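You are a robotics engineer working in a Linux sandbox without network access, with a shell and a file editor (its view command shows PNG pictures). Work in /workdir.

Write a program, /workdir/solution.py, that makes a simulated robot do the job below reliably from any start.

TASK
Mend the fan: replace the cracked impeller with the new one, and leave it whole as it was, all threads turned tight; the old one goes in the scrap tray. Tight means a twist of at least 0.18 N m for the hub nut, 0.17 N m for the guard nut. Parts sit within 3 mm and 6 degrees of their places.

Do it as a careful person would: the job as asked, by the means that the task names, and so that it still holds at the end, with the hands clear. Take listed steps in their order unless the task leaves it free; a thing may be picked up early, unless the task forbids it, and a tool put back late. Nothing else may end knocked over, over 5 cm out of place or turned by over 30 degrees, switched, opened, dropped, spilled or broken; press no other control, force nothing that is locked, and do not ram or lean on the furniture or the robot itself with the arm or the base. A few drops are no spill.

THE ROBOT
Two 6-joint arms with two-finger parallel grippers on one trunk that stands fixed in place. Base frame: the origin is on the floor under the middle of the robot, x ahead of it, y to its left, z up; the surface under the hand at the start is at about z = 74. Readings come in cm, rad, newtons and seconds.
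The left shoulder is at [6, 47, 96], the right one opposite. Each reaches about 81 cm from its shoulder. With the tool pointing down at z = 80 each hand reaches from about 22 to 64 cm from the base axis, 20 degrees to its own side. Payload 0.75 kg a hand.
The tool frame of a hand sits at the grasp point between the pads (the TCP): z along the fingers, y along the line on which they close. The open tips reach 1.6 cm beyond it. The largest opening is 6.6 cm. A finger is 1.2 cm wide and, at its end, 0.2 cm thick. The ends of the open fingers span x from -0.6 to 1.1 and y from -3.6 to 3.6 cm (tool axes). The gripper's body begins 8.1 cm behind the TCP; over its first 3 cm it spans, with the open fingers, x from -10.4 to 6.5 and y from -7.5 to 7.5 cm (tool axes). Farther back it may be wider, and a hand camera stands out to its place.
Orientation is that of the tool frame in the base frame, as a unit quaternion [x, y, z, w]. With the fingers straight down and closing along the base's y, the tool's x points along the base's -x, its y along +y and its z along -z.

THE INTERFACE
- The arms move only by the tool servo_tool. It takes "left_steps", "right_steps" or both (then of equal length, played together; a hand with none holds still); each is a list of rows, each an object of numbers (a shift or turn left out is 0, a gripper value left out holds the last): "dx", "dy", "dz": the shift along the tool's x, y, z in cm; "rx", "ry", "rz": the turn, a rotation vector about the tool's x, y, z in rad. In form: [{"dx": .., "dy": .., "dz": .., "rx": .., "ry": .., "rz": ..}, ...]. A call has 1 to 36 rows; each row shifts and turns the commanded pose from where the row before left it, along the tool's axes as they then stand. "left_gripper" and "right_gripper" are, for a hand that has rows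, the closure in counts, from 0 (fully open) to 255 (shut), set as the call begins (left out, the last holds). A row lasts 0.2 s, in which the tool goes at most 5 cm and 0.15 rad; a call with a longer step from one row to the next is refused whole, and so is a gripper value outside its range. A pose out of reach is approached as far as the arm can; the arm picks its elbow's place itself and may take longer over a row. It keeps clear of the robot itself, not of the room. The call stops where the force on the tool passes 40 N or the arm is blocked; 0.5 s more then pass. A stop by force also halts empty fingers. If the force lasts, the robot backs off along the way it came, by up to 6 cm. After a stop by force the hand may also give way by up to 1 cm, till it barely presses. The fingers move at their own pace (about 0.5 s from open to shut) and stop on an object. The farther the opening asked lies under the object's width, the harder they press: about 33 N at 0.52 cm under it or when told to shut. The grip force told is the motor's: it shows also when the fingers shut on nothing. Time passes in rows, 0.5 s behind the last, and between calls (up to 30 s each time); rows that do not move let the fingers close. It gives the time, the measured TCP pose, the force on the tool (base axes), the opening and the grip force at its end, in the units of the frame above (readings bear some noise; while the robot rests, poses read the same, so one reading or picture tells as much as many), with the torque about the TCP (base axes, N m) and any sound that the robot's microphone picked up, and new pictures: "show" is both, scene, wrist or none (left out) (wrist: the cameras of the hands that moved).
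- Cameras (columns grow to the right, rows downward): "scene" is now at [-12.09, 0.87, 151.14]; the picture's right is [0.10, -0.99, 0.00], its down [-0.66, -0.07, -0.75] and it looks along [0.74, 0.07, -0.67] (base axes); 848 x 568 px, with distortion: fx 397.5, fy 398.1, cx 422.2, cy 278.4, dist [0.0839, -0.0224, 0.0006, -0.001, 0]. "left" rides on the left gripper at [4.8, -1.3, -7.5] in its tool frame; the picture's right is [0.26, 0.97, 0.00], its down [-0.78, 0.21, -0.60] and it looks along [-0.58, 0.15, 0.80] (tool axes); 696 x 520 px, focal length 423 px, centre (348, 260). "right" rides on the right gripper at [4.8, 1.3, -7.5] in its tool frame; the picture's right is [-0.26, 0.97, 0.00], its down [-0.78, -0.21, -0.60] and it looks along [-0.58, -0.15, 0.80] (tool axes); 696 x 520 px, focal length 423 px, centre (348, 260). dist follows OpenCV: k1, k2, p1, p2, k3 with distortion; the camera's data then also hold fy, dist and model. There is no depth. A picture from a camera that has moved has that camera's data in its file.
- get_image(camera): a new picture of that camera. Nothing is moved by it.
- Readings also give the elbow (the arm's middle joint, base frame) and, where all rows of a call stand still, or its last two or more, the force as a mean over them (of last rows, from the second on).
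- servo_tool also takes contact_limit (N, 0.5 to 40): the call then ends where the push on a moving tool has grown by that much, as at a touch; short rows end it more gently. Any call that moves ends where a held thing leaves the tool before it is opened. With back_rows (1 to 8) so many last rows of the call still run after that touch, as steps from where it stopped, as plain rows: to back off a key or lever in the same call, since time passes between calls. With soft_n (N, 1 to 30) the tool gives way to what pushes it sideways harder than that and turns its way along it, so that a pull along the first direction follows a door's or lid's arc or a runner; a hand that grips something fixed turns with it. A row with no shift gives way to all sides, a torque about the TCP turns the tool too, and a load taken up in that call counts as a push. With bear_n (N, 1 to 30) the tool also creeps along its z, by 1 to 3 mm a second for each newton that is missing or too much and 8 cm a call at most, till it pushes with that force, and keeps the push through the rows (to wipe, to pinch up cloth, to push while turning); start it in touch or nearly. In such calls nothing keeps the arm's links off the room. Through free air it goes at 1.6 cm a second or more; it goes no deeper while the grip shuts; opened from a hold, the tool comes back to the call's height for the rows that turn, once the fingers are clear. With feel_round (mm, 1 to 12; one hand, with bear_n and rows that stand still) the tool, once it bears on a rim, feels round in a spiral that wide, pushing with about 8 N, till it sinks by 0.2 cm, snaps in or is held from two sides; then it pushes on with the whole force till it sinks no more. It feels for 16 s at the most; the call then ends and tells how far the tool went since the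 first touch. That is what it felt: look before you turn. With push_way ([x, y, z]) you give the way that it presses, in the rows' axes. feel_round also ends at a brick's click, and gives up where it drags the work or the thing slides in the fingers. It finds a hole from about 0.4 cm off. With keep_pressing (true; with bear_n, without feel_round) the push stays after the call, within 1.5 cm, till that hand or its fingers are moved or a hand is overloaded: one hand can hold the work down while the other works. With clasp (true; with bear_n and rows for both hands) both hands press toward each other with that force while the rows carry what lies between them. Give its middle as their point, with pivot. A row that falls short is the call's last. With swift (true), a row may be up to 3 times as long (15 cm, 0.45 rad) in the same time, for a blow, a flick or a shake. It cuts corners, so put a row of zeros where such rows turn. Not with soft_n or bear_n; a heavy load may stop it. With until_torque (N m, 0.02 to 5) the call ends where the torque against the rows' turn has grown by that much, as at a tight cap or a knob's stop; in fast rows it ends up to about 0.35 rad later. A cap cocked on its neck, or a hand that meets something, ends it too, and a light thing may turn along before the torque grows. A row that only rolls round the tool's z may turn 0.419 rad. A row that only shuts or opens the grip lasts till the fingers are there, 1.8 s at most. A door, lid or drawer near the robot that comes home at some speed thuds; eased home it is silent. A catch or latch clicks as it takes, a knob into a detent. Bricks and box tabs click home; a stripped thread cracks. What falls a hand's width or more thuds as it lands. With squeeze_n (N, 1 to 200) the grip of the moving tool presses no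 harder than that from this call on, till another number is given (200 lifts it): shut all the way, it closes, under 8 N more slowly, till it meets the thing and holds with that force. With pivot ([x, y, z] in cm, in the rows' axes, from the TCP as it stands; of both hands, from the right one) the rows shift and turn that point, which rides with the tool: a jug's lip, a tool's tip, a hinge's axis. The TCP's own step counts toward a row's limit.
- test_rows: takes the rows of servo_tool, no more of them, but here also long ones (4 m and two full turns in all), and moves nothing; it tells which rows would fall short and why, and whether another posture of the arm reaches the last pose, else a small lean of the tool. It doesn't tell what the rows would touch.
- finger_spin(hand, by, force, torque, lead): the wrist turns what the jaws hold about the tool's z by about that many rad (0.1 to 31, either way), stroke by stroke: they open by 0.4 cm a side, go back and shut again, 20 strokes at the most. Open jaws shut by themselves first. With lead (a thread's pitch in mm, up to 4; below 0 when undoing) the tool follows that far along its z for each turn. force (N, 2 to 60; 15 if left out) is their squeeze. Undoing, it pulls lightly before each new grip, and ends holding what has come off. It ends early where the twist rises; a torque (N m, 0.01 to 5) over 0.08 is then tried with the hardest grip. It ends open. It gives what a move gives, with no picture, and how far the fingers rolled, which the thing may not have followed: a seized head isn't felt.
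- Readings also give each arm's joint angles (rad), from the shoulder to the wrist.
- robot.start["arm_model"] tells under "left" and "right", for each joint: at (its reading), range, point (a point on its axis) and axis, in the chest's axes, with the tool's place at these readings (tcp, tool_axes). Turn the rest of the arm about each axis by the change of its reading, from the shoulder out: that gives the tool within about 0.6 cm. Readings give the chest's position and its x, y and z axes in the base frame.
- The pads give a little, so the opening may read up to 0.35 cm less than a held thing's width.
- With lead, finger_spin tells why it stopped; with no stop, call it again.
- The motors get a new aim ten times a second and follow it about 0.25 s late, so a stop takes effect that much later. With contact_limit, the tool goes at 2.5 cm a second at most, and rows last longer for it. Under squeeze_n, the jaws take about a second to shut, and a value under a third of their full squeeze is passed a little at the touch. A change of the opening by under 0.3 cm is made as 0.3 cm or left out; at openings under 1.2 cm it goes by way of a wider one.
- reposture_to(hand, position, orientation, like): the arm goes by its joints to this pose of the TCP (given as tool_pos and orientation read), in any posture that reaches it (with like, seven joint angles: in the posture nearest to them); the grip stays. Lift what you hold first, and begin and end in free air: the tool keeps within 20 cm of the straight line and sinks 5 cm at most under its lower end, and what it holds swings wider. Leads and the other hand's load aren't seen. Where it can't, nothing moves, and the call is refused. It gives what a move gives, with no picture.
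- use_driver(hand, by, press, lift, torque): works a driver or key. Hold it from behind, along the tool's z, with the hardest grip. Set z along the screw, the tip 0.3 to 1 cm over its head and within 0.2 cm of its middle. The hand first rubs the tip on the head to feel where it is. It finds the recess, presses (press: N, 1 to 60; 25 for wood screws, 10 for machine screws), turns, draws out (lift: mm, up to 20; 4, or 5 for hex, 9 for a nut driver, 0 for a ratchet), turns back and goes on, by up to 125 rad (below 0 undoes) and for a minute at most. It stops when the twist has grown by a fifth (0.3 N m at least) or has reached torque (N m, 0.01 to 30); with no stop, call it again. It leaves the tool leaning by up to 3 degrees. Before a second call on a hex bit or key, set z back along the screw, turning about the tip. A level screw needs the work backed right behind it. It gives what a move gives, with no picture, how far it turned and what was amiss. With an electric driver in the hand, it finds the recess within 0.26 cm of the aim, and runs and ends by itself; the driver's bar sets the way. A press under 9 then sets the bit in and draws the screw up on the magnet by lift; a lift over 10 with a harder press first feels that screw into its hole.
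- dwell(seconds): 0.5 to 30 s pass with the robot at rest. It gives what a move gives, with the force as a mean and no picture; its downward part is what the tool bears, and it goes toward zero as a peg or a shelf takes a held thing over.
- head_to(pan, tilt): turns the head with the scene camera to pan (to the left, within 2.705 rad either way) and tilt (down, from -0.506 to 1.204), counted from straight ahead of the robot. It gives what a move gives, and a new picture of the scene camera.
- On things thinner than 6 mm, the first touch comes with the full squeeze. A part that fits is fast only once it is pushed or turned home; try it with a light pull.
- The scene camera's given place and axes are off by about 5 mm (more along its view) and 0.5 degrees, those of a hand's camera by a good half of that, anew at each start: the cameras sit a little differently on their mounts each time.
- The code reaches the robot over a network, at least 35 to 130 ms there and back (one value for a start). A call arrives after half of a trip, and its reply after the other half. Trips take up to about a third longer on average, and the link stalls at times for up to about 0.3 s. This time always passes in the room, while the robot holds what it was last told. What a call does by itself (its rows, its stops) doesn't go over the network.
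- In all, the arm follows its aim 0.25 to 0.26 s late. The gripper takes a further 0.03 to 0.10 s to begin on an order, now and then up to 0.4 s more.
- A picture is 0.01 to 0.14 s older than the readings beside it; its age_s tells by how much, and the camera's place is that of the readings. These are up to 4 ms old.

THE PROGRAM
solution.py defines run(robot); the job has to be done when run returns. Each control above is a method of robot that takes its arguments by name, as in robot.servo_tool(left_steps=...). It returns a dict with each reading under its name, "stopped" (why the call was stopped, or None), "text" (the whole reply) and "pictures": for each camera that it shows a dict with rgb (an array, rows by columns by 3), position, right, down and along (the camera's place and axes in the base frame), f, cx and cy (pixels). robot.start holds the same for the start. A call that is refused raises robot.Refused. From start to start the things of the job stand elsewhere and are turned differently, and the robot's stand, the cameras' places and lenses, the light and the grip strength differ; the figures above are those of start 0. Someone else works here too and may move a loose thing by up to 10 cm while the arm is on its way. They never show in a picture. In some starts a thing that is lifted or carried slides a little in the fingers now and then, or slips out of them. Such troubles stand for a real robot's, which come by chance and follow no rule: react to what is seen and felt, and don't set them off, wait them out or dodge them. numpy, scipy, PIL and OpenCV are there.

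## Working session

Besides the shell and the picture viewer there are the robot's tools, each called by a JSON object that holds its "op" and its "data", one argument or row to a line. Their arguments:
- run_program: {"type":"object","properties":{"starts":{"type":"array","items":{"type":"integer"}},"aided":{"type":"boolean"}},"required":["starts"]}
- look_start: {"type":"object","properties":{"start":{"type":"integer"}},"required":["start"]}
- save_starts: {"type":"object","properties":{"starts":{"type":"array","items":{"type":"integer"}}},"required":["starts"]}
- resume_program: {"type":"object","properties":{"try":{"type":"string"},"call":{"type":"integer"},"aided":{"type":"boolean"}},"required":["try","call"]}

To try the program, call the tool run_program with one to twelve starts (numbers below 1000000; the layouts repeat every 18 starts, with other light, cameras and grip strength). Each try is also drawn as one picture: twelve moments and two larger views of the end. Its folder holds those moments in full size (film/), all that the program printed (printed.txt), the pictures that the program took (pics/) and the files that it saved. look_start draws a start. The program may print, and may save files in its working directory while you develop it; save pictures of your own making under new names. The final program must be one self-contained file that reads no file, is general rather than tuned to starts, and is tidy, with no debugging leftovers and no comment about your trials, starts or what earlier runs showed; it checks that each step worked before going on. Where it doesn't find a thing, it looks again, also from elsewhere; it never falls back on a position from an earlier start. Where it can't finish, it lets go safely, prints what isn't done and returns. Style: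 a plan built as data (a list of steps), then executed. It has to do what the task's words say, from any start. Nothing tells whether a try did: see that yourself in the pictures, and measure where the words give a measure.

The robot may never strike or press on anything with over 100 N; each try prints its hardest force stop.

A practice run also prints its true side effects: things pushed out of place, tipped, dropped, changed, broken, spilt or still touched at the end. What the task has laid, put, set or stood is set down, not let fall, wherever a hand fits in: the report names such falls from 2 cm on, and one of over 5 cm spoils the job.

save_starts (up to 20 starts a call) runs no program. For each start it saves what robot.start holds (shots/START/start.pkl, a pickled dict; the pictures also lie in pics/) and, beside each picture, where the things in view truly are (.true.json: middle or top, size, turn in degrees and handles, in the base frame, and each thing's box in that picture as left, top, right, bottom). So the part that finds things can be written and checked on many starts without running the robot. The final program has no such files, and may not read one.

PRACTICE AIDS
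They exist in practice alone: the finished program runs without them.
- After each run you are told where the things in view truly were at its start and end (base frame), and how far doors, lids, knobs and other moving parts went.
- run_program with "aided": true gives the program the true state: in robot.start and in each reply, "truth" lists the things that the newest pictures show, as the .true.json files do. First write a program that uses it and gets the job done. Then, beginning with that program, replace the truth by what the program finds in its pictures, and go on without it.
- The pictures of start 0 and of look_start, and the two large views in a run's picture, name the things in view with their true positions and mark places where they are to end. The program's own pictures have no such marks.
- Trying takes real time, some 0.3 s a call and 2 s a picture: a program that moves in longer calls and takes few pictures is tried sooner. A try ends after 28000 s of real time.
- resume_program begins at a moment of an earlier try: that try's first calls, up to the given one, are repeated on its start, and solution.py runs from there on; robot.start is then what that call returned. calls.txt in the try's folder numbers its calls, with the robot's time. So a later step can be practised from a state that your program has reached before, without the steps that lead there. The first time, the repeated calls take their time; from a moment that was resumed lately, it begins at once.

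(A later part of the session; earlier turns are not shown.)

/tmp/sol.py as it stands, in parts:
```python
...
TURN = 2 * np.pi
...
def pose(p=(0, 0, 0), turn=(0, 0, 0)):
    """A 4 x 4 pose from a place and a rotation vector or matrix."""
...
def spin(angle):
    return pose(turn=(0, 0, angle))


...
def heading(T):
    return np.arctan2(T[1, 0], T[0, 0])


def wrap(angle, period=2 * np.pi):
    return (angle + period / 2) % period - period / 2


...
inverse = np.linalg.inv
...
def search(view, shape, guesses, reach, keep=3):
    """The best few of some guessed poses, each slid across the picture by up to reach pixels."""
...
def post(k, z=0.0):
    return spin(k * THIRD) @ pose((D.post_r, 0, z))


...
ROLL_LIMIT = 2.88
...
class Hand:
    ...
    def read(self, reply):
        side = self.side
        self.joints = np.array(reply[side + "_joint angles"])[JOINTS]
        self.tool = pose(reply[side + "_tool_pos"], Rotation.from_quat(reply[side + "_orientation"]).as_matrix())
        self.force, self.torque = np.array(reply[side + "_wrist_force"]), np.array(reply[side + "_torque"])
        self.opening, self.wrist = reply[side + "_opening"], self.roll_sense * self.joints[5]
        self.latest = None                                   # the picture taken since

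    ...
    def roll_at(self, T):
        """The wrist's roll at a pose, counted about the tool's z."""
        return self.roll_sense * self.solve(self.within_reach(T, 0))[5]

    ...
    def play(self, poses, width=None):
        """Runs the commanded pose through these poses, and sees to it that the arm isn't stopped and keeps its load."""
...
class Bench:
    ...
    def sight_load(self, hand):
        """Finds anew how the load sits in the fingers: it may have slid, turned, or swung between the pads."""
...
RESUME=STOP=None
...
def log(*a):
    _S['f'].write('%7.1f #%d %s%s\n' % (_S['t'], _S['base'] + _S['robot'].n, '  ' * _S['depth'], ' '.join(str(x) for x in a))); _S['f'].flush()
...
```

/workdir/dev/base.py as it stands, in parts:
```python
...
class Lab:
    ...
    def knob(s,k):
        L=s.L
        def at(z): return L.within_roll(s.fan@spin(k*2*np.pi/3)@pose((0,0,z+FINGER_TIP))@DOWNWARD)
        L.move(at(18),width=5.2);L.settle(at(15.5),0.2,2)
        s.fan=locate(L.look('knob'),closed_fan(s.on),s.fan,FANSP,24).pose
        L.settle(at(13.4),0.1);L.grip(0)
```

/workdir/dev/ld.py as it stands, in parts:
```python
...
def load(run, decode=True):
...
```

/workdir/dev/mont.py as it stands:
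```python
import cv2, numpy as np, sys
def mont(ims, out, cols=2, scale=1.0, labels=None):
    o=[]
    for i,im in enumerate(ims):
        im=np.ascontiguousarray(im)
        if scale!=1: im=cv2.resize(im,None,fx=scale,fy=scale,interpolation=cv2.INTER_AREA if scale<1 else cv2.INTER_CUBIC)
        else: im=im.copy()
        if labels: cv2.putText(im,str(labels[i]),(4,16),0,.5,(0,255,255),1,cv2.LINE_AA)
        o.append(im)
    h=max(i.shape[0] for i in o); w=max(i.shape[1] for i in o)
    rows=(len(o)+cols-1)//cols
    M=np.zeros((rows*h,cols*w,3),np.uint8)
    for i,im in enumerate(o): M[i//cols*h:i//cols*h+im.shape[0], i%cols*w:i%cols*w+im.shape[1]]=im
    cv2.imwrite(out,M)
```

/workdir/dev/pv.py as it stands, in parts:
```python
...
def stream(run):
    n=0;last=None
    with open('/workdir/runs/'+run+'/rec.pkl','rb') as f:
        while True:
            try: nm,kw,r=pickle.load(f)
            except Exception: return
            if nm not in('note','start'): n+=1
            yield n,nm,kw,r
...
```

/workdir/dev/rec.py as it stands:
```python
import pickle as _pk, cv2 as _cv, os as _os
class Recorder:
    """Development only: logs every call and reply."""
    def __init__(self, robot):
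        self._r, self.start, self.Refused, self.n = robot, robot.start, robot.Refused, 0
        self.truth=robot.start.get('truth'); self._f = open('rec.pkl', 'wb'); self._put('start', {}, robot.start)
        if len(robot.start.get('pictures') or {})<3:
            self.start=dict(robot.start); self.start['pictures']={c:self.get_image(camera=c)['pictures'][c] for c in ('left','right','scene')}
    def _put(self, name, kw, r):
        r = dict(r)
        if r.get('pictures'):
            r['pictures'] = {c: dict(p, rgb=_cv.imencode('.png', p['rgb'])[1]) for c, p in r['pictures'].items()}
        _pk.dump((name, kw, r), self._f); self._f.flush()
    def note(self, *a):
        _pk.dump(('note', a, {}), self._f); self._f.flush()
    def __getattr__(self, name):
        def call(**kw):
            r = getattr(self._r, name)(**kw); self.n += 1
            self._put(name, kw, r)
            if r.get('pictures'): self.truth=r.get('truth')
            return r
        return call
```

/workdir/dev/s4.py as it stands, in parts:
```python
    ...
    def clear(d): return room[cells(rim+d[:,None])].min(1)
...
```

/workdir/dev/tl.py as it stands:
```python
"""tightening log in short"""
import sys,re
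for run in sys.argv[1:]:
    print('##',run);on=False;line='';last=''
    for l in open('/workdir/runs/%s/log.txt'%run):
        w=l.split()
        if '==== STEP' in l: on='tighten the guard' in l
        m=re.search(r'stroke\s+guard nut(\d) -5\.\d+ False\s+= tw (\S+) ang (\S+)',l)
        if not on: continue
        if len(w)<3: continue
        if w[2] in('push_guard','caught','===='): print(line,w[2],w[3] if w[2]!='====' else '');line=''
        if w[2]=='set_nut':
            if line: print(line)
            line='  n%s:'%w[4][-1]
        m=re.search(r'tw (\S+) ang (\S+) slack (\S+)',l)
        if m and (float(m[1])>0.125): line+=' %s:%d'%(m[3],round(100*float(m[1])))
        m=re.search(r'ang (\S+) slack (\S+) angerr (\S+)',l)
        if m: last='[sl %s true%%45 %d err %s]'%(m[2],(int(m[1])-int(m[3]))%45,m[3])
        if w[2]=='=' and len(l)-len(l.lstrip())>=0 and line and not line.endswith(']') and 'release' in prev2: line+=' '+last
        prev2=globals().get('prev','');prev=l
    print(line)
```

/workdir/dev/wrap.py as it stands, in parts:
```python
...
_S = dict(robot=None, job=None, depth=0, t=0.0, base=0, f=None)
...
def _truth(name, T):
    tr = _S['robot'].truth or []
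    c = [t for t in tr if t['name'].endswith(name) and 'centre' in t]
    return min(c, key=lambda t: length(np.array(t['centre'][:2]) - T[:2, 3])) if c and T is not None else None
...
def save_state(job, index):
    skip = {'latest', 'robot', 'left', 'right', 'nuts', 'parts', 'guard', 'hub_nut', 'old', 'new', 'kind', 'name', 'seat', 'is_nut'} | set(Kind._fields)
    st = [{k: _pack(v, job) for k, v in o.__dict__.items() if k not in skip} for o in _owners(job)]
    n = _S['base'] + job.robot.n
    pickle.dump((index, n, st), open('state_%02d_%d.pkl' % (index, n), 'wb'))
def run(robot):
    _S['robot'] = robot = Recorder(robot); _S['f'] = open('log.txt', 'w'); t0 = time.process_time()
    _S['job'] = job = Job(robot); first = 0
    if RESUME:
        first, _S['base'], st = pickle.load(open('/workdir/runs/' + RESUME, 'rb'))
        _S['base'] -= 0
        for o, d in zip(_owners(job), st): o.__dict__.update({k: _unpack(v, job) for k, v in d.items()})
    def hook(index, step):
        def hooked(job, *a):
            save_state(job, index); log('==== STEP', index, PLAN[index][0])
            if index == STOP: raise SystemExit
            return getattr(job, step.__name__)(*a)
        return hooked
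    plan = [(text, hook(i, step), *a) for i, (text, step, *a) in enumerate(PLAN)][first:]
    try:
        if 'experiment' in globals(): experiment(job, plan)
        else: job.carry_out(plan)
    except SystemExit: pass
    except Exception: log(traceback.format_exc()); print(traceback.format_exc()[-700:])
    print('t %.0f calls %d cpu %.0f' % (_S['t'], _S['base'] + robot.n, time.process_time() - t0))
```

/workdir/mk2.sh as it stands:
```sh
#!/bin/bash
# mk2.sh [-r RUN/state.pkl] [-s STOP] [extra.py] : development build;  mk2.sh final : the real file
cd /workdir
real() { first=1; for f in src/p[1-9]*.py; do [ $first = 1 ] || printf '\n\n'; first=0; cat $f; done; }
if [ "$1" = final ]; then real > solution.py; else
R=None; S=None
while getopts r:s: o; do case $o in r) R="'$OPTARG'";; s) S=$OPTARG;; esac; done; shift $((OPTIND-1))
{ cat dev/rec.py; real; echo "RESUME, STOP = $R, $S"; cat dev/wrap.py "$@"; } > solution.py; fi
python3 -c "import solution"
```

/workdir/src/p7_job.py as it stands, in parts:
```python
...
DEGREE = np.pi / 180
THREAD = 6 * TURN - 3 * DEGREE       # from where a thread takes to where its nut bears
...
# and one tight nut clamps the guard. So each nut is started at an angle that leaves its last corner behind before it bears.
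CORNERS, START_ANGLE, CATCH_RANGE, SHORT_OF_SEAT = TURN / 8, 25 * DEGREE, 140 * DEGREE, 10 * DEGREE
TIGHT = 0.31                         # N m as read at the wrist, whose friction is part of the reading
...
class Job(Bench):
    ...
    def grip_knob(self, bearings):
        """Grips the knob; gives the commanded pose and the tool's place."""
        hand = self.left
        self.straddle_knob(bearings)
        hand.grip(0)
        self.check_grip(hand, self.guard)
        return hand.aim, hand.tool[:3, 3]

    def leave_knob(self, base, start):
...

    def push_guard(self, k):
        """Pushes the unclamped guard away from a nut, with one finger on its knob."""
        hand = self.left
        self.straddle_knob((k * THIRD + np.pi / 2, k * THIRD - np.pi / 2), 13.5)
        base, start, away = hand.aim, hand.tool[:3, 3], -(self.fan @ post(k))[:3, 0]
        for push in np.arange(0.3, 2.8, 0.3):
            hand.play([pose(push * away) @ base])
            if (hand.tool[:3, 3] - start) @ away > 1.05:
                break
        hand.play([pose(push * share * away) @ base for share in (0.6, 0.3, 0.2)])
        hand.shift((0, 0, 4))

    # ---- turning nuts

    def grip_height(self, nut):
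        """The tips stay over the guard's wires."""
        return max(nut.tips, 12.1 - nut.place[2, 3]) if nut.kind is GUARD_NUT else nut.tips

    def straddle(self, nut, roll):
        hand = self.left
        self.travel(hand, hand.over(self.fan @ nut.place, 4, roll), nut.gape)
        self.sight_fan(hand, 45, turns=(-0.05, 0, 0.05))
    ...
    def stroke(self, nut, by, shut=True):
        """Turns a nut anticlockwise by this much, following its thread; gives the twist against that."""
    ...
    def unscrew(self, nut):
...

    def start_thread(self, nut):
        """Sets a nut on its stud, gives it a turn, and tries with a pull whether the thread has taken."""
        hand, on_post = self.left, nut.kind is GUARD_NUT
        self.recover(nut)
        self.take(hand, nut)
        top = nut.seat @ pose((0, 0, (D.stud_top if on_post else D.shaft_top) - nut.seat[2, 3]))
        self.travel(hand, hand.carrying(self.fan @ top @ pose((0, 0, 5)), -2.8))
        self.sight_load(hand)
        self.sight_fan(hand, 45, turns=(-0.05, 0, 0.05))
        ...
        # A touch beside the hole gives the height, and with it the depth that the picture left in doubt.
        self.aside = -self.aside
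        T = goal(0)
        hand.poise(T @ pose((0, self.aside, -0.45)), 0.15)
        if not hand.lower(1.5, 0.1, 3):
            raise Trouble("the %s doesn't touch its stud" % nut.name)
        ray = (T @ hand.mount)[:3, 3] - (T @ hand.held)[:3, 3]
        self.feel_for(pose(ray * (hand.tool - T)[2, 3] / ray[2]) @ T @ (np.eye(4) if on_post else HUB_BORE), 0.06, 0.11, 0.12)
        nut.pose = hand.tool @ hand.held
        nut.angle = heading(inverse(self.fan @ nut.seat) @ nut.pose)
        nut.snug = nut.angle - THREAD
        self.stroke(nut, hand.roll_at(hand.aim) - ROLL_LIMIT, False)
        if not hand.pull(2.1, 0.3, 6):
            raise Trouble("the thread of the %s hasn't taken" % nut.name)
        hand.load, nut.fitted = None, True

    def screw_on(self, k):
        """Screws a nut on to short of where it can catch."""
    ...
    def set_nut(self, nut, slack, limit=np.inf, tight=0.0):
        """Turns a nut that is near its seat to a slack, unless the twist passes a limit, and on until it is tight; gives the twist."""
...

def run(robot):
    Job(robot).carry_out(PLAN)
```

```bash
cd /workdir; python3 dev/tl.py 054_start20 054_start23 054_start31 054_start28 054_start29| cut -c1-200
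```

```text
## 054_start20
 ==== 
 push_guard 0
  n0: [sl 10 true%45 37 err -1] push_guard 1
  n1: [sl 11 true%45 37 err 1] push_guard 2
  n2: 142:51 ==== 
 push_guard 2
  n2: 135:50 [sl 140 true%45 6 err -20] caught guard
  n2: [sl 159 true%45 26 err -21] ==== 
 push_guard 2
  n2: 141:32 ==== 
 push_guard 2
  n2: 135:45 [sl 139 true%45 5 err -20] caught guard
  n2: [sl 158 true%45 25 err -21] ==== 
 push_guard 2
  n2: 141:22 133:51 [sl 138 true%45 5 err -21] caught guard
  n2: [sl 157 true%45 24 err -21] ==== 
 push_guard 2
  n2: 141:20 132:48 [sl 138 true%45 5 err -21] caught guard
  n2: [sl 157 true%45 25 err -22]
## 054_start23
 ==== 
 push_guard 0
  n0: [sl 8 true%45 37 err -1] push_guard 1
  n1: [sl 8 true%45 36 err -0] push_guard 2
  n2: 141:32 ==== 
 push_guard 2
  n2: 133:46 [sl 137 true%45 0 err -60] caught guard
  n2: [sl 158 true%45 21 err -60] ==== 
 push_guard 2
  n2: 141:15 132:47 [sl 137 true%45 0 err -60] caught guard
  n2: [sl 157 true%45 20 err -60] ==== 
 push_guard 2
  n2: 95:50 [sl 95 true%45 4 err -61] caught guard
  n2: [sl 116 true%45 24 err -60] ==== 
 push_guard 2
  n2: 98:20 95:38 [sl 95 true%45 4 err -61] caught guard
  n2: [sl 116 true%45 24 err -60] ==== 
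 push_guard 2
  n2: 98:20 95:38 [sl 95 true%45 4 err -61] caught guard
  n2: [sl 115 true%45 23 err -60]
## 054_start31
 ==== 
 push_guard 0
  n0: [sl 9 true%45 38 err -1] push_guard 1
  n1: 105:30 [sl 105 true%45 42 err 1] caught guard
  n1: [sl 125 true%45 17 err 1] ==== 
 push_guard 2
  n2: 113:26 75:33 [sl 75 true%45 13 err -0] caught guard
  n2: [sl 92 true%45 33 err -3] ==== 
 push_guard 1
  n1: 108:14 99:45 [sl 104 true%45 41 err 1] caught guard
  n1: [sl 124 true%45 17 err 0] ==== 
 push_guard 2
  n2: 67:34 [sl 72 true%45 11 err -1] caught guard
  n2: [sl 90 true%45 31 err -3] ==== 
 push_guard 1
  n1: 53:40 [sl 57 true%45 40 err 0] caught guard
  n1: [sl 78 true%45 15 err 1] ==== 
 push_guard 2
  n2: 29:36 [sl 29 true%45 14 err -2] caught guard
  n2: 49:14 [sl 47 true%45 32 err -2]
## 054_start28
 ==== 
 push_guard 0
  n0: [sl 9 true%45 39 err -2] push_guard 1
  n1: [sl 13 true%45 41 err 0] push_guard 2
  n2: -1:17 -5:17 -8:23 -10:26 -13:34 -16:43 [sl -17 true%45 12 err -1]
  n0: 5:17 2:16 -2:18 -5:23 -7:26 -10:32 -14:35 -14:41 -15:50 [sl -13 true%45 15 err -0]
  n1: -0:14 -4:15 -7:19 -10:23 -13:26 -15:58 [sl -16 true%45 13 err -1]
## 054_start29
 ==== 
 push_guard 0
  n0: [sl 10 true%45 36 err -0] push_guard 1
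  n1: 104:34 [sl 104 true%45 40 err -0] caught guard
  n1: [sl 124 true%45 15 err 0] ==== 
 push_guard 2
  n2: 114:44 [sl 117 true%45 10 err -2] caught guard
  n2: [sl 138 true%45 30 err -1] ==== 
 push_guard 1
  n1: 61:54 [sl 63 true%45 43 err 1] caught guard
  n1: [sl 83 true%45 19 err -0] ==== 
 push_guard 2
  n2: 112:29 [sl 118 true%45 10 err -1] caught guard
  n2: [sl 139 true%45 31 err -1] ==== 
 push_guard 1
  n1: 66:17 63:37 [sl 63 true%45 44 err 0] caught guard
  n1: [sl 84 true%45 20 err -0] ==== 
 push_guard 2
  n2: 112:35 [sl 117 true%45 9 err -1] caught guard
  n2: [sl 139 true%45 31 err -1]
```

```bash
cd /workdir && for s in 26 27 32 33 34 36; do python3 dev/tl.py 054_start$s | cut -c1-170 | head -8; done; grep -n "START_ANGLE\|SHORT_OF" src_053/p7_job.py | head -3
```

```text
## 054_start26
 ==== 
 push_guard 1
  n1: [sl 8 true%45 38 err -1] push_guard 2
  n2: 104:50 [sl 104 true%45 44 err 0] caught guard
  n2: [sl 122 true%45 19 err -2] ==== 
 push_guard 0
  n0: [sl 10 true%45 25 err 60] push_guard 2
## 054_start27
 ==== 
 push_guard 0
  n0: [sl 10 true%45 40 err -2] push_guard 1
  n1: [sl 12 true%45 40 err 0] push_guard 2
  n2: 114:29 110:52 [sl 111 true%45 4 err -0] caught guard
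  n2: [sl 131 true%45 24 err 0] ==== 
 push_guard 2
## 054_start32
 ==== 
 push_guard 0
  n0: [sl 7 true%45 40 err -3] push_guard 1
  n1: 9:17 [sl 9 true%45 38 err 1] push_guard 2
  n2: 141:49 ==== 
 push_guard 2
  n2: 98:50 ==== 
## 054_start33
 ==== 
 push_guard 0
  n0: [sl 10 true%45 37 err -2] push_guard 1
  n1: 10:13 [sl 10 true%45 36 err 0] push_guard 2
  n2: 142:51 ==== 
 push_guard 2
  n2: 126:36 130:41 [sl 132 true%45 43 err -20] caught guard
## 054_start34
 ==== 
 push_guard 0
  n0: [sl 8 true%45 36 err -0] push_guard 1
  n1: 141:39 ==== 
 push_guard 1
  n1: 104:52 [sl 107 true%45 0 err -0] caught guard
  n1: [sl 127 true%45 20 err 0] ==== 
## 054_start36
 ==== 
 push_guard 0
  n0: [sl 12 true%45 41 err -1] push_guard 1
  n1: [sl 12 true%45 40 err 0] push_guard 2
  n2: 105:38 [sl 108 true%45 1 err -0] caught guard
  n2: [sl 126 true%45 21 err -2] ==== 
 push_guard 2
7:CORNERS, START_ANGLE, CATCH_RANGE, SHORT_OF_SEAT = TURN / 8, 17 * DEGREE, 140 * DEGREE, 13 * DEGREE
353:        angle -= (angle - START_ANGLE) % CORNERS * on_post
413:            if nut.slack < SHORT_OF_SEAT - 4 * DEGREE:
```

```bash
cd /workdir && cat dev/tight.py | head -70; cat dev/lg.sh; sed -n 1,25p dev/pv.py
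```

```text
class Tight(Lab):
    def __init__(s,robot,state):
        s.robot=robot=Recorder(robot)
        s.L,st=restore(robot,state);s.fan=st['fan'];s.on=[0,1,2];s.rise=st.get('rise',[0.1,0.1,0.1])
    def save(s): checkpoint(s.robot,dict(L=hand_state(s.L),fan=s.fan,rise=s.rise))
    def angle(s,k):
        return wrap(Lab.angle(s,k)-120*k,360)
    def to(s,k,target,fast=0,limit=0.36,step=0.06):
        L=s.L;nut=s.approach(k,-ROLL_LIMIT);L.grip(0);L.look('held');a=s.angle(k);need=np.radians((a-target)%360)
        if fast: L.roll(-ROLL_LIMIT+fast)
        need-=fast;n=int(np.ceil(need/step))
        s.creep(k,1,n,limit,need/n)
        L.grip(3.2);L.look('done');print(k,'wanted',target,'got',s.angle(k));L.shift((0,0,3))
    def shoves(s,dirs,tag,by=1.5):
        L=s.L;s.knob(1);base=L.aim;L.look('m %s start'%tag)
        for a in dirs:
            d=s.fan[:3,:3]@np.array([np.cos(np.radians(a)),np.sin(np.radians(a)),0])
            L.play([pose(d*by*t)@base for t in (.3,.6,1,1)]);L.look('m %s %d'%(tag,a));print(tag,a,s.fan[:3,:3].T@L.force,s.fan[:3,:3].T@(L.tool-base)[:3,3])
            if a!=dirs[-1]: L.play([pose(d*by*t)@base for t in (.5,0)])
        L.play([pose(d*by*t)@base for t in (.8,.6,.5)],5.2);L.grip(5.2);L.look('m %s open'%tag);L.shift((0,0,4))
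    def side(s,k,tag):
        L=s.L
        T=min((s.fan@post(k,12.3+FINGER_TIP)@spin(a)@DOWNWARD@pose((7,0,0)) for a in (np.pi/2,-np.pi/2)),key=lambda T:abs(length(T[:2,3]-L.shoulder)-38)+9*(abs(L.roll_at(T))>2.88))
        T=L.within_roll(T);L.move(lifted(T,4.5),width=6.6);L.settle(T,0.3,1);v=L.look('side %s %d'%(tag,k))
        a=locate(v,side_nut,s.fan@post(k,D.nut_seat+s.rise[k]),(.5,.5,.3,.001,.001,.001),24);N=a.pose
        P=pose(N[:3,3],(s.fan@post(k))[:3,:3])@pose((0,0,-D.nut_seat-s.rise[k]))
        b=refine([(v,eyelet)],P,(.15,.15,.001,.0001,.0001,.0001),reaches=(4,3,2,2,2))
        L.shift((0,0,4.5));return (inverse(P)@b.pose)[0,3]
    def sides(s,tag):
        x=np.array([s.side(k,tag) for k in range(3)]);print('SHIFT',tag,(x*100).round(0),'sum %.0f'%(100*x.sum()),flush=True)
    def poke(s,a,by=2.0):
        L=s.L;d=s.fan[:3,:3]@np.array([np.cos(np.radians(a)),np.sin(np.radians(a)),0])
        R=min((s.fan@spin(np.radians(a)+b)@DOWNWARD for b in (np.pi/2,-np.pi/2)),key=lambda T:abs(L.roll_at(lifted(T,18))))
        def at(z): return pose(s.fan[:3,3],R[:3,:3])@pose((0,0,-z-FINGER_TIP))
        L.move(at(18),width=5.2);L.settle(at(15.5),0.2,2);s.fan=locate(L.look('knob'),closed_fan(s.on),s.fan,FANSP,24).pose
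        L.settle(at(13.5),0.15);base=L.aim;p0=L.tool[:3,3]
        for i in range(1,9):
            L.play([pose(d*0.3*i)@base])
            if (L.tool[:3,3]-p0)@d>1.0: break
        print('poke',a,i,'%.2f'%((L.tool[:3,3]-p0)@d),'%.1f'%(L.force@d))
        L.play([pose(d*0.3*i*t)@base for t in (.6,.3,.2)]);L.shift((0,0,4))
def side_nut(eye): return joined([guard_nut(eye)]+[line(0.78*o+0.1*UP,0.78*o+0.45*UP,6,outward=o,kind=BLUE,weight=3.0) for o in (np.cross(UP,eye)/length(eye[:2])*sg for sg in (1,-1))])
#!/bin/bash
# lg.sh RUN FROM TO [regex] : log lines of steps FROM..TO-1
awk -v a=$2 -v b=$3 '/==== STEP/{c=($5>=a && $5<b)} c' /workdir/runs/$1/log.txt | grep -E "${4:-.}" | awk '{$1=$1};1' | cut -c1-${W:-175}
"""python3 dev/pv.py RUNDIR n1,n2,.. [-c crop] : pictures by call number (or lo-hi)"""
import sys,argparse; sys.path.insert(0,'/workdir/dev')
import pickle,cv2,numpy as np
from mont import *
def stream(run):
    n=0;last=None
    with open('/workdir/runs/'+run+'/rec.pkl','rb') as f:
        while True:
            try: nm,kw,r=pickle.load(f)
            except Exception: return
            if nm not in('note','start'): n+=1
            yield n,nm,kw,r
if __name__=='__main__':
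    a=argparse.ArgumentParser();a.add_argument('run');a.add_argument('sel');a.add_argument('-c',default='0,340,100,600');a.add_argument('-s',type=float,default=1);a.add_argument('-n',type=int,default=3);a.add_argument('-g',type=float,default=0.75);a.add_argument('-b',type=int,default=0)
    a=a.parse_args();want=set()
    for x in a.sel.split(','):
        lo,_,hi=x.partition('-');want|=set(range(int(lo),int(hi or lo)+1))
    y0,y1,x0,x1=map(int,a.c.split(','));ims=[];labs=[]
    for n,nm,kw,r in stream(a.run):
        if n+a.b in want:
            for c,p in (r.get('pictures') or {}).items():
                im=cv2.imdecode(p['rgb'],1)[:,:,::-1]
                im=cv2.resize(im,(x1-x0,y1-y0)) if c=='scene' and a.c=='0,340,100,600' else im[y0:y1,x0:x1]
                ims.append((255*(im/255.)**a.g).astype(np.uint8));labs.append('#%d %s'%(n+a.b,c))
    mont(ims,'/workdir/v/a.png',a.n,a.s,labs)
```

```bash
cd /workdir && cat > /tmp/t.py <<'EOF'
import sys; sys.path.insert(0,'/workdir/dev')
from pv import stream
import numpy as np
for run in sys.argv[1:]:
    air={1:[],-1:[]};nut={1:[],-1:[]}
    for n,nm,kw,r in stream(run):
        if nm!='servo_tool' or 'left_steps' not in kw: continue
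        rows=kw['left_steps'];rz=sum(x['rz'] for x in rows)
        if abs(rz)>3 and all(abs(x['dx'])+abs(x['dy'])<1e-3 for x in rows):
            (nut if r['left_grip_force']>10 else air)[int(np.sign(rz))].append(r['left_torque'][2])
    print(run,*['%s%+d %.3f±%.3f n%d'%(t,s,np.median(d[s]),np.std(d[s]),len(d[s])) for t,d in(('air',air),('nut',nut)) for s in(1,-1)])
EOF
python3 /tmp/t.py 054_start20 054_start28 054_start33 054_start34; for s in 20 28 33 34; do for st in 3 12; do dev/lg.sh 054_start$s $st $((st+1)) stroke | head -9 | awk '{for(i=1;i<=NF;i++){if($i=="tw")t=$(i+1);if($i=="slack")s=$(i+1)}; printf "%s:%s ",s,t}'; echo; done; done
```

```text
054_start20 air+1 0.020±0.023 n21 air-1 -0.020±0.020 n20 nut+1 0.055±0.028 n24 nut-1 -0.050±0.026 n28
054_start28 air+1 0.030±0.019 n21 air-1 -0.040±0.017 n20 nut+1 0.070±0.020 n24 nut-1 -0.050±0.024 n28
054_start33 air+1 0.030±0.021 n21 air-1 -0.020±0.027 n20 nut+1 0.050±0.022 n24 nut-1 -0.060±0.025 n28
054_start34 air+1 0.030±0.027 n21 air-1 -0.030±0.023 n20 nut+1 0.050±0.022 n24 nut-1 -0.050±0.022 n28
3:0.12 7:0.14 10:0.09 14:0.07 17:0.08 26:0.24 29:0.47 34:0.07 43:0.05 
3:0.13 6:0.15 10:0.08 13:0.09 17:0.08 26:0.04 28:0.06 330:0.07 659:0.04 
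4:0.13 6:0.10 10:0.10 13:0.12 17:0.04 26:0.19 29:0.28 32:0.43 31:0.48 
3:0.11 6:0.12 10:0.08 13:0.09 17:0.06 26:0.06 28:0.09 329:0.03 658:0.08 
2:0.12 6:0.07 10:0.04 13:0.10 17:0.04 25:0.24 29:0.32 29:0.42 29:0.57 
3:0.15 6:0.12 10:0.09 13:0.08 17:0.06 26:0.07 29:0.08 330:0.08 659:0.07 
3:0.13 7:0.10 10:0.07 13:0.07 17:0.02 25:0.28 29:0.32 31:0.34 30:0.38 
3:0.15 6:0.12 9:0.11 13:0.09 17:0.04 26:0.08 28:0.07 330:0.06 658:0.10 
```

```bash
cd /workdir
python3 - <<'EOF'
def sub(path, old, new, count=1):
    s = open(path).read()
    assert s.count(old) >= 1, (path, old[:60])
    open(path, 'w').write(s.replace(old, new, count))
def between(path, a, b, new):
    s = open(path).read(); i = s.index(a); j = s.index(b, i)
    open(path, 'w').write(s[:i] + new + s[j:])
P7 = 'src/p7_job.py'
sub(P7, "TURN / 8, 25 * DEGREE, 140 * DEGREE, 10 * DEGREE", "TURN / 8, 19 * DEGREE, 280 * DEGREE, 13 * DEGREE\nSTOP_SLACK = 16 * DEGREE")
sub(P7, '''    def push_guard(self, k):
        """Pushes the unclamped guard away from a nut, with one finger on its knob."""''', '''    def push_guard(self, k, sense=-1):
        """Pushes the unclamped guard away from a nut or towards it, with one finger on its knob."""''')
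sub(P7, "hand.aim, hand.tool[:3, 3], -(self.fan @ post(k))[:3, 0]", "hand.aim, hand.tool[:3, 3], sense * (self.fan @ post(k))[:3, 0]")
sub('dev/wrap.py', "pickle.load(open('/workdir/runs/' + RESUME, 'rb'))", "pickle.load(open(_resume_file(), 'rb'))")
sub('dev/wrap.py', "def run(robot):", '''import re, glob
NUMBER = int((re.search(r'start(\\d+)', os.getcwd()) or [0, 0])[1])
def _resume_file():
    """RESUME is RUN/state.pkl, or 'RUNNUMBER:STEP' (the first checkpoint of that step in that run of this start)"""
    if ':' not in RESUME: return '/workdir/runs/' + RESUME
    number, step = RESUME.split(':')
    return min(glob.glob('/workdir/runs/%s_start%d/state_%02d_*.pkl' % (number, NUMBER, int(step))), key=lambda f: int(f.split('_')[-1][:-4]))
def run(robot):''')
EOF
cat > dev/tw.py <<'EOF'
_TW = []
_stroke = Job.stroke
def _stroke2(self, nut, by, shut=True):
    t = _stroke(self, nut, by, shut); _TW.append((np.degrees(nut.slack), t)); return t
Job.stroke = _stroke2
def phase(job, nut):
    t = _truth(nut.name, nut.pose); fr = _truth('fan frame', job.fan)
    return '%d' % ((t['yaw'] - fr['yaw'] - 120 * job.nuts.index(nut)) % 45) if t and fr else '?'
def turn(job, k, slack, limit=np.inf, show=0.16):
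    _TW.clear(); nut = job.nuts[k]; t = job.set_nut(nut, slack * DEGREE, limit)
    print('n%d[%s]%.0f/%s' % (k, ' '.join('%.0f:%.0f' % (s, 100 * w) for s, w in _TW if w > show), np.degrees(nut.slack), phase(job, nut)), end=' ')
    return t
def save(job): save_state(job, 21); print('@%d' % (_S['base'] + job.robot.n), end=' ')
EOF
cat > dev/xb.py <<'EOF'
def experiment(job, plan):
    for k in range(3):
        job.unscrew(job.nuts[k]); job.screw_on(k)
    save(job)
    for leader, parks, stop in ((2, (13, 13), 16), (0, (12, 12), 14), (1, (13, 13), 19), (2, (13, 13), 16)):
        a, b = (leader + 1) % 3, (leader + 2) % 3
        print('\nlead', leader, parks, stop, end=': ')
        for k, s in ((a, parks[0]), (b, parks[1]), (leader, stop)):
            job.push_guard(k)
            if turn(job, k, s, 0.42) > 0.42: print('BLOCKED', end=' '); turn(job, k, np.degrees(job.nuts[k].slack) + 20, show=1); break
        else:
            job.push_guard(leader, 1); print('\n   ', end='')
            for k in (b, leader, a): turn(job, k, -17, 0.42, 0.2)
            print('\n   ', end='')
            for k in (b, leader, a): turn(job, k, 13, show=1)
        for k in (leader, b, a):
            job.push_guard(k)
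            if turn(job, k, 320, 0.5, 0.25) > 0.5: print('STUCK'); return
    print()
EOF
./mk2.sh -r 054:21 dev/tw.py dev/xb.py; for s in 20 31 34 28; do ls runs/054_start$s | grep state_21 | sort -t_ -k3 -n | head -1; done
```

```text
state_21_945.pkl
state_21_926.pkl
state_21_976.pkl
state_21_884.pkl
```

{"op": "resume_program", "data": {
  "try": "054_start31",
  "call": 926,
  "aided": true
}}

```text
start 31: the program ran to its end; ended at 4565 s after 2411 calls; force stops 0; side effects: none; picture: runs/055_start31/film.png
truly, at the start (base frame, cm): fan frame middle [43.5, 16.4, 79.7], turned -126.0 degrees; new impeller middle [52.3, 42.8, 76.0], turned -81.0 degrees; fan guard middle [44.3, 15.7, 86.3], turned -126.0 degrees; hub nut middle [43.5, 16.4, 85.0], turned -126.0 degrees; guard nut middle [51.5, 10.5, 85.7], turned -126.0 degrees; guard nut middle [44.5, 26.2, 85.7], turned -126.0 degrees; guard nut middle [34.4, 12.4, 85.7], turned -126.0 degrees; cracked impeller middle [43.5, 16.4, 81.8], turned -126.0 degrees; fan scrap top [46.4, -18.1, 74.4], turned -81.0 degrees; scrap tray middle [46.4, -18.1, 75.7], turned -81.0 degrees
truly, at the end (base frame, cm): fan frame middle [32.8, 14.9, 79.7], turned -127.0 degrees; new impeller middle [32.7, 14.9, 81.8], turned -7.0 degrees; fan guard middle [33.6, 14.3, 86.3], turned -127.0 degrees; guard nut middle [40.7, 8.9, 85.8], turned -82.0 degrees; guard nut middle [34.0, 24.7, 85.8], turned -116.0 degrees; guard nut middle [23.7, 11.0, 85.8], turned -85.0 degrees; cracked impeller middle [45.6, -17.9, 76.4], turned -141.0 degrees; fan scrap top [46.4, -18.1, 74.4], turned -81.0 degrees; scrap tray middle [46.4, -18.1, 75.7], turned -81.0 degrees; leaflet middle [75.4, 16.2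, 87.3], turned -99.0 degrees
@1178 
lead 2 (13, 13) 16: n0[]13/10 n1[]13/35 n2[24:25]16/37 
   n1[-6:23 -9:25 -13:26 -15:37 -17:41 -18:46]-16/6 n2[-10:29 -14:33 -17:40]-16/6 n0[12:21 9:48]8/5 
   n1[]13/34 n2[]13/35 n0[]13/9 n2[]318/26 n1[]320/27 n0[]319/1 
lead 0 (12, 12) 14: n1[]13/35 n2[]13/36 n0[]12/10 
   n2[-6:23 -9:35 -12:38 -12:46]-10/13 n0[12:29 7:24]-17/26 n1[-7:25 -10:30 -13:39 -14:42]-12/10 
   n2[]13/36 n0[]14/11 n1[]13/35 n0[]319/1 n2[]320/28 n1[]319/25 
lead 1 (13, 13) 19: n2[]11/34 n0[]12/9 n1[]19/40 
   n0[]-18/24 n1[-4:22 -10:36 -13:53]-11/10 n2[-3:33 -6:43]-5/18 
   n0[]11/8 n1[]13/34 n2[]14/36 n1[25:29 28:37 29:40 30:33]320/26 n0[]319/2 n2[]319/28 
lead 2 (13, 13) 16: n0[]13/9 n1[]14/34 n2[]17/38 
   n1[-7:26 -9:31 -11:39 -12:44]-10/11 n2[-3:25 -5:43]-5/17 n0[]-17/26 
   n1[]14/35 n2[]13/36 n0[]12/9 n2[]319/27 n1[]320/26 n0[]318/0 
t 4565 calls 3337 cpu 78
```

```bash
cd /workdir; awk '{$1=$1};1' runs/055_start31/log.txt | grep -E "stroke +guard nut0|sight +L guard nut0|start_thread|unscrew|tap|pull" | sed -E 's/sight L guard nut0.*(ang .*angerr \S+).*/sight \1/' | cut -c1-110 | head -62 | tail -45
```

```text
1531.5 #963 sight ang 121 slack 2208 angerr 0
1533.2 #964 stroke guard nut0 1.04 True = tw 0.04 ang 179 slack 2266 F [-0.3 0.5 -0.9]
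1539.5 #972 pull L 2.40 0.30 6 [ 0.01 -0.02 1. ] = False p [42.05 6.58 90.17] F [-1.2 1.8 -1.3] w 2.28
1539.5 #973 start_thread guard nut0
1567.2 #988 tap L [42.07 6.53 88.53]@-90 = [-0.01 -0.03 -0.19] p [42.06 6.5 88.34] F [ 2. -0.6 1.5] w 2.28
1571.2 #990 stroke guard nut0 -5.31 False = tw 0.03 ang -239 slack 1854 F [ 2.1 -0.5 8.7]
1575.5 #995 pull L 2.10 0.30 6 = True p [42.09 6.52 88.24] F [1.9 0.2 8.9] w 2.28
1579.3 #997 sight ang -248 slack 1846 angerr -20
1585.5 #1000 sight ang -247 slack 1847 angerr -20
1591.6 #1003 sight ang -247 slack 1846 angerr -20
1594.8 #1005 sight ang -247 slack 1846 angerr -20
1599.0 #1006 stroke guard nut0 -5.77 True = tw 0.07 ang -577 slack 1517 F [-1.3 1. 0.3]
1603.1 #1008 sight ang -576 slack 1517 angerr -19
1607.2 #1009 stroke guard nut0 -5.76 True = tw 0.05 ang -905 slack 1189 F [ 0.6 -0.6 -0.2]
1611.2 #1011 sight ang -907 slack 1186 angerr -21
1615.4 #1012 stroke guard nut0 -5.76 True = tw 0.04 ang -1235 slack 858 F [-1.1 1.1 1.8]
1619.4 #1014 sight ang -1235 slack 859 angerr -19
1623.4 #1015 stroke guard nut0 -5.55 True = tw 0.04 ang -1551 slack 542 F [-1.1 0.2 0.4]
1624.7 #1017 sight ang -1553 slack 540 angerr -20
1625.7 #1018 unscrew guard nut1
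1710.5 #1061 pull L 2.40 0.30 6 [-0.02 0. 1. ] = False p [35.81 23.06 89.9 ] F [ 0.5 0. -0.9] w 2.31
1710.5 #1062 start_thread guard nut1
1738.6 #1080 tap L [35.97 22.82 88.32]@-93 = [-0.01 -0. -0.17] p [35.96 22.82 88.15] F [0.5 1.6 7.2] w 2.31
1745.4 #1085 pull L 2.10 0.30 6 = True p [35.87 22.94 88.02] F [-1.6 2.4 9.3] w 2.31
1786.0 #1103 unscrew guard nut2
1857.5 #1139 pull L 2.40 0.30 6 [ 0. -0.02 1. ] = False p [25.2 10.03 89.66] F [-0.1 0.8 -1.8] w 2.31
1857.5 #1140 start_thread guard nut2
1880.9 #1155 tap L [25.24 9.61 88.38]@-87 = [-0. 0.04 -0.18] p [25.24 9.65 88.2 ] F [1. 0.1 5.8] w 2.31
1887.8 #1160 pull L 2.10 0.30 6 = True p [25.21 9.8 88.08] F [0.4 3.6 8.9] w 2.31
1968.8 #1200 sight ang -1553 slack 540 angerr -20
1974.9 #1203 sight ang -1553 slack 540 angerr -20
1981.1 #1206 sight ang -1552 slack 541 angerr -19
1985.5 #1208 stroke guard nut0 -4.56 True = tw 0.04 ang -1813 slack 281 F [-0.2 -1. 5. ]
1986.3 #1209 stroke guard nut0 -0.16 False = tw 0.05 ang -1822 slack 271 F [ 1. -0.2 2.6]
1987.1 #1210 stroke guard nut0 -0.16 False = tw 0.08 ang -1831 slack 262 F [ 1.3 -1.3 2.8]
1987.8 #1211 stroke guard nut0 -0.16 False = tw 0.09 ang -1840 slack 253 F [-0.2 -1. 0.2]
1988.6 #1212 stroke guard nut0 -0.16 False = tw 0.07 ang -1850 slack 244 F [ 0. -2.1 -0.1]
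1989.4 #1213 stroke guard nut0 -0.16 False = tw 0.06 ang -1859 slack 235 F [ 0.3 -0.8 0.1]
1990.2 #1214 stroke guard nut0 -0.16 False = tw 0.09 ang -1868 slack 226 F [-1.7 1.3 0.6]
1991.0 #1215 stroke guard nut0 -0.16 False = tw 0.07 ang -1877 slack 216 F [-2. 1.7 -0.2]
1991.8 #1216 stroke guard nut0 -0.16 False = tw 0.07 ang -1886 slack 207 F [-2.9 1.7 -0.4]
1995.8 #1218 sight ang -1887 slack 207 angerr -20
1997.7 #1220 stroke guard nut0 -0.16 False = tw 0.03 ang -1895 slack 198 F [0. 0. 4.1]
1998.5 #1221 stroke guard nut0 -0.16 False = tw 0.11 ang -1904 slack 189 F [-1.9 1.1 0.3]
1999.3 #1222 stroke guard nut0 -0.16 False = tw 0.08 ang -1913 slack 180 F [-2.8 3. 0.3]
```

```bash
cd /workdir && cat > dev/lag.py <<'EOF'
"""true lag of a guard nut behind the wrist, from stroke to the next sight"""
import sys,re,glob,collections
L=collections.defaultdict(list)
for run in sorted(glob.glob('/workdir/runs/05[3-9]_*')+glob.glob('/workdir/runs/0[6-9]*')):
    last=None;err={}
    for l in open(run+'/log.txt'):
        if 'start_thread' in l: first=True; err[l.split()[-1]]=0
        m=re.search(r'stroke +guard (nut\d) (\S+) (\S+)? *= tw (\S+) ang (\S+)',l)
        if m: last=(m[1],float(m[2]),m[3],float(m[5]),float(m[4]),l.split()[1])
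        m=re.search(r'sight +L guard (nut\d).* ang (\S+) slack (\S+) angerr (\S+)',l)
        if m:
            e=float(m[4])
            if last and last[0]==m[1] and abs(last[1])>1:
                lag=(float(m[2])-(e-err.get(m[1],0))-last[3])*(1 if last[1]<0 else -1)
                kind='first' if last[2]=='False' else 'cw' if last[1]<0 else 'ccw'
                L[kind].append(round(lag))
                if abs(lag)>7: print(run[14:],last,'slack',m[3],'lag',lag)
            last=None;err[m[1]]=e
for k,v in L.items(): print(k,sorted(collections.Counter(v).items()))
EOF
python3 dev/lag.py
```

```text
054_start20 ('nut2', -1.35, None, -2172.0, 0.51, '#1064') slack 143 lag 20.0
054_start23 ('nut2', -1.45, None, -2171.0, 0.32, '#1137') slack 140 lag 59.0
054_start26 ('nut0', -5.19, 'False', -405.0, 0.09, '#799') slack 1860 lag -60.0
054_start32 ('nut2', -1.43, None, -2168.0, 0.49, '#1050') slack 143 lag 61.0
054_start33 ('nut2', -1.26, None, -2172.0, 0.51, '#1352') slack 133 lag 11.0
054_start34 ('nut1', -1.11, None, -2035.0, 0.39, '#1050') slack 150 lag 8.0
055_start31 ('nut0', -5.31, 'False', -239.0, 0.03, '#990') slack 1846 lag 11.0
ccw [(-2, 17), (-1, 175), (0, 209), (1, 45), (2, 4)]
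first [(-60, 1), (-6, 1), (-3, 3), (-2, 12), (-1, 18), (0, 11), (1, 3), (2, 1), (3, 2), (11, 1)]
cw [(-3, 1), (-2, 10), (-1, 87), (0, 128), (1, 34), (2, 2), (8, 1), (11, 1), (20, 1), (59, 1), (61, 1)]
```

```bash
cd /workdir && awk '{$1=$1};1' runs/055_start31/log.txt | sed -n '/#964 stroke/,/#997 sight/p' | cut -c1-170; python3 dev/pv.py 055_start31 972,973,977,985,986,987,997 -b 926 -c 100,330,200,500 -n 4
```

```text
1533.2 #964 stroke guard nut0 1.04 True = tw 0.04 ang 179 slack 2266 F [-0.3 0.5 -0.9]
1533.2 #964 lift L guard nut0 2.40 0.30 6
1539.5 #972 pull L 2.40 0.30 6 [ 0.01 -0.02 1. ] = False p [42.05 6.58 90.17] F [-1.2 1.8 -1.3] w 2.28
1539.5 #973 sight_load L = sup 0.86 n24 held [-0.12 -0.01 3.31]@-113 tilt 2.3 w 2.28
1539.5 #973 = True
1539.5 #973 screw_on 0
1539.5 #973 start_thread guard nut0
1539.5 #973 recover guard nut0
1539.5 #973 take L guard nut0
1547.2 #974 travel L [42.09 6.34 93.53]@-68 93.60 None = p [42.25 6.18 94.34] F [-3.2 2.6 -1.3] w 2.28
1547.2 #975 sight_load L = sup 0.94 n23 held [-0.15 0.01 3.3 ]@-113 tilt 1.4 w 2.28
1547.2 #975 sight_fan L 45 turns=(-0.05,0,0.05) = sup 0.71 n301 [34.62 13.68 74.04]@-42 tilt 1.5 true [34.3, 12.7] y-40.0 t0
1553.6 #978 poise L [41.93 6.41 92.01]@-91 0.15 = miss [ 0.08 0.09 -0.07] lag [-0.24 -0.41 -1.13]
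1553.6 #979 sight_fan L 18 (0.50,0.50,0.50,0.02,0.02,0.04) = sup 0.68 n286 [34.7 13.6 74.05]@-42 tilt 1.3 true [34.3, 12.7] y-40.0 t0
1559.5 #982 poise L [42.07 6.55 89.16]@-91 = miss [ 0.04 0.03 -0.15] lag [-0.24 -0.38 -1.25]
1559.5 #983 sight_load L = sup 0.91 n25 held [-0.16 0.03 3.33]@-112 tilt 1.1 w 2.28
1559.5 #983 sight_fan L 18 (0.50,0.50,0.50,0.02,0.02,0.04) = sup 0.67 n218 [34.7 13.59 74.05]@-42 tilt 1.4 true [34.3, 12.7] y-40.0 t0
1561.5 #984 poise L [42.58 6.48 89.05]@-90 0.15 = miss [-0.03 0.05 0.08] lag [-0.26 -0.35 -1.21]
1563.9 #987 lower L 1.50 0.10 3 = True p [42.5 6.54 88.53] F [ 2.8 -2.1 4.8] w 2.28
1563.9 #987 feel_for [42.07 6.53 88.53]@-90 0.06 0.11 0.12
1567.2 #988 tap L [42.07 6.53 88.53]@-90 = [-0.01 -0.03 -0.19] p [42.06 6.5 88.34] F [ 2. -0.6 1.5] w 2.28
1568.0 #989 lower L 0.42 0.10 3 [ 0. 0.02 -1. ] = True p [42.06 6.5 88.33] F [1.4 0.5 5. ] w 2.28
1571.2 #990 stroke guard nut0 -5.31 False = tw 0.03 ang -239 slack 1854 F [ 2.1 -0.5 8.7]
1575.5 #995 pull L 2.10 0.30 6 = True p [42.09 6.52 88.24] F [1.9 0.2 8.9] w 2.28
1575.5 #995 spin_to guard nut0 -27.10
1575.5 #995 regrip guard nut0 -2.88
1579.3 #996 centre L guard nut0 1.25 0.22 -2.88 there=True
1579.3 #997 sight L guard nut0 = sup 0.67 n32 [42.03 6.62 85.03]@70 ang -248 slack 1846 angerr -20 true [41.9, 6.3, 86.2] y2.0 t0 off [ 0.17 -0.31 2.47]
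```

```bash
cd /workdir
python3 - <<'EOF'
def sub(path, old, new, count=1):
    s = open(path).read()
    assert s.count(old) >= 1, (path, old[:60])
    open(path, 'w').write(s.replace(old, new, count))
P7 = 'src/p7_job.py'
sub(P7, "TURN / 8, 19 * DEGREE, 280 * DEGREE, 13 * DEGREE\nSTOP_SLACK = 16 * DEGREE", "TURN / 8, 16 * DEGREE, 280 * DEGREE, 13 * DEGREE")
sub(P7, '''    # ---- turning nuts
''', '''    def wind_guard(self, sense, radius=1.6, twist=0.0):
        """Leads the knob round in circles. The guard rolls between the nuts, and so it turns the other way and is centred."""
        hand = self.left
        base, start = self.grip_knob(np.arange(6) * TURN / 6)
        radii = radius * np.interp(np.arange(36), (-1, 2, 24, 35), (0, 1, 1, 0))
        hand.play([pose(r * spin(-sense * i * TURN / 9)[:3, 0]) @ base @ spin(-sense * twist * r / radius) for i, r in enumerate(radii)])
        self.leave_knob(base, start)

    # ---- turning nuts
''')
sub(P7, '''        nut.pose = hand.tool @ hand.held
        nut.angle = heading(inverse(self.fan @ nut.seat) @ nut.pose)
        nut.snug = nut.angle - THREAD
        self.stroke(nut, hand.roll_at(hand.aim) - ROLL_LIMIT, False)
''', '''        self.follow_load(nut)
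        nut.snug = nut.angle - THREAD
        for share in (1 / 3, 1 / 2, 1):
            self.stroke(nut, share * (hand.roll_at(hand.aim) - ROLL_LIMIT), False)
            self.follow_load(nut)
''')
sub(P7, '''    def start_thread(self, nut):''', '''    def follow_load(self, nut):
        """Keeps count of a nut's angle while it may still roll between the pads."""
        with suppress(Trouble):
            self.sight_load(self.left)
        nut.pose = self.left.tool @ self.left.held
        nut.angle += wrap(heading(inverse(self.fan @ nut.seat) @ nut.pose) - nut.angle)

    def start_thread(self, nut):''')
EOF
cat > dev/xb.py <<'EOF'
def final(job, order, both=True):
    print('\n   ', end='')
    for k in order: turn(job, k, -19, 0.4, 0.2)
    if both:
        print('\n    back', end=' ')
        for k in order[:2]:
            turn(job, k, 35, 0.3, 0.3) if 0 else (turn(job, k, 0, show=1), turn(job, k, 35, 0.25, 0.2), turn(job, k, 0, show=1))
        turn(job, order[2], 0, show=1); turn(job, order[2], 35, 0.25, 0.2)
    print('\n   ', end='')
    for k in order: turn(job, k, 13, show=1)
def experiment(job, plan):
    for k in range(3):
        job.unscrew(job.nuts[k]); job.screw_on(k)
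    for leader, radius, twist in ((2, 1.6, 0), (0, 1.6, 0.12), (1, 2.3, 0), (2, 1.1, 0.12)):
        a, b = (leader + 1) % 3, (leader + 2) % 3
        print('\nlead', leader, radius, twist, end=': ')
        for k in (a, b, leader):
            job.push_guard(k)
            if turn(job, k, 13, 0.42) > 0.42: print('BLOCKED', end=' '); turn(job, k, np.degrees(job.nuts[k].slack) + 20, show=1); break
        else:
            job.wind_guard(1, radius, twist); final(job, (b, leader, a), twist == 0)
            job.wind_guard(-1, radius, twist)
        for k in (leader, b, a):
            job.push_guard(k)
            if turn(job, k, 320, 0.5, 0.2) > 0.5: print('STUCK'); return
    print('\ngauge', end=' ')
    for j in (0, 1):
        job.push_guard(j, 1); turn(job, j - 1 if j else 2, 0); print('\n  ', end='')
        turn(job, j, 150, 0.3, 0.12); turn(job, j, 300, 0.3, 0.12); print('\n  ', end='')
        turn(job, j - 1 if j else 2, 320); job.push_guard(j); turn(job, j, 320)
    print()
EOF
./mk2.sh -r 054:21 dev/tw.py dev/xb.py
```

```text
(no output)
```

{"op": "resume_program", "data": {
  "try": "054_start31",
  "call": 926,
  "aided": true
}}

```text
start 31: the program ran to its end; ended at 2703 s after 833 calls; force stops 0; side effects: none; picture: runs/056_start31/film.png
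truly, at the start (base frame, cm): fan frame middle [43.5, 16.4, 79.7], turned -126.0 degrees; new impeller middle [52.3, 42.8, 76.0], turned -81.0 degrees; fan guard middle [44.3, 15.7, 86.3], turned -126.0 degrees; hub nut middle [43.5, 16.4, 85.0], turned -126.0 degrees; guard nut middle [51.5, 10.5, 85.7], turned -126.0 degrees; guard nut middle [44.5, 26.2, 85.7], turned -126.0 degrees; guard nut middle [34.4, 12.4, 85.7], turned -126.0 degrees; cracked impeller middle [43.5, 16.4, 81.8], turned -126.0 degrees; fan scrap top [46.4, -18.1, 74.4], turned -81.0 degrees; scrap tray middle [46.4, -18.1, 75.7], turned -81.0 degrees
truly, at the end (base frame, cm): fan frame middle [33.5, 13.6, 79.7], turned -131.0 degrees; new impeller middle [33.5, 13.6, 81.8], turned -11.0 degrees; fan guard middle [34.3, 13.0, 86.3], turned -131.0 degrees; guard nut middle [41.0, 7.1, 85.7], turned -56.0 degrees; guard nut middle [35.4, 23.4, 85.7], turned -70.0 degrees; guard nut middle [24.2, 10.4, 85.7], turned -27.0 degrees; cracked impeller middle [45.6, -17.9, 76.4], turned -141.0 degrees; fan scrap top [46.4, -18.1, 74.4], turned -81.0 degrees; scrap tray middle [46.4, -18.1, 75.7], turned -81.0 degrees

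lead 2 1.6 0: n0[]11/31 n1[]13/31 n2[]16/35 
   n1[-7:31 -9:53]-9/8 n2[-3:25 -5:43]-5/15 n0[-8:22 -12:30 -14:32 -16:31 -17:38 -18:39 -19:32]-20/0 
    back n1[]1/18 n1[26:42]24/41 n1[]0/17 n2[]-1/19 n2[24:39]23/42 n2[]-1/19 n0[]1/20 n0[]35/9 
   n1[]13/30 n2[]13/32 n0[]12/30 n2[24:40 25:51]25/44 STUCK
t 2703 calls 1759 cpu 38
```

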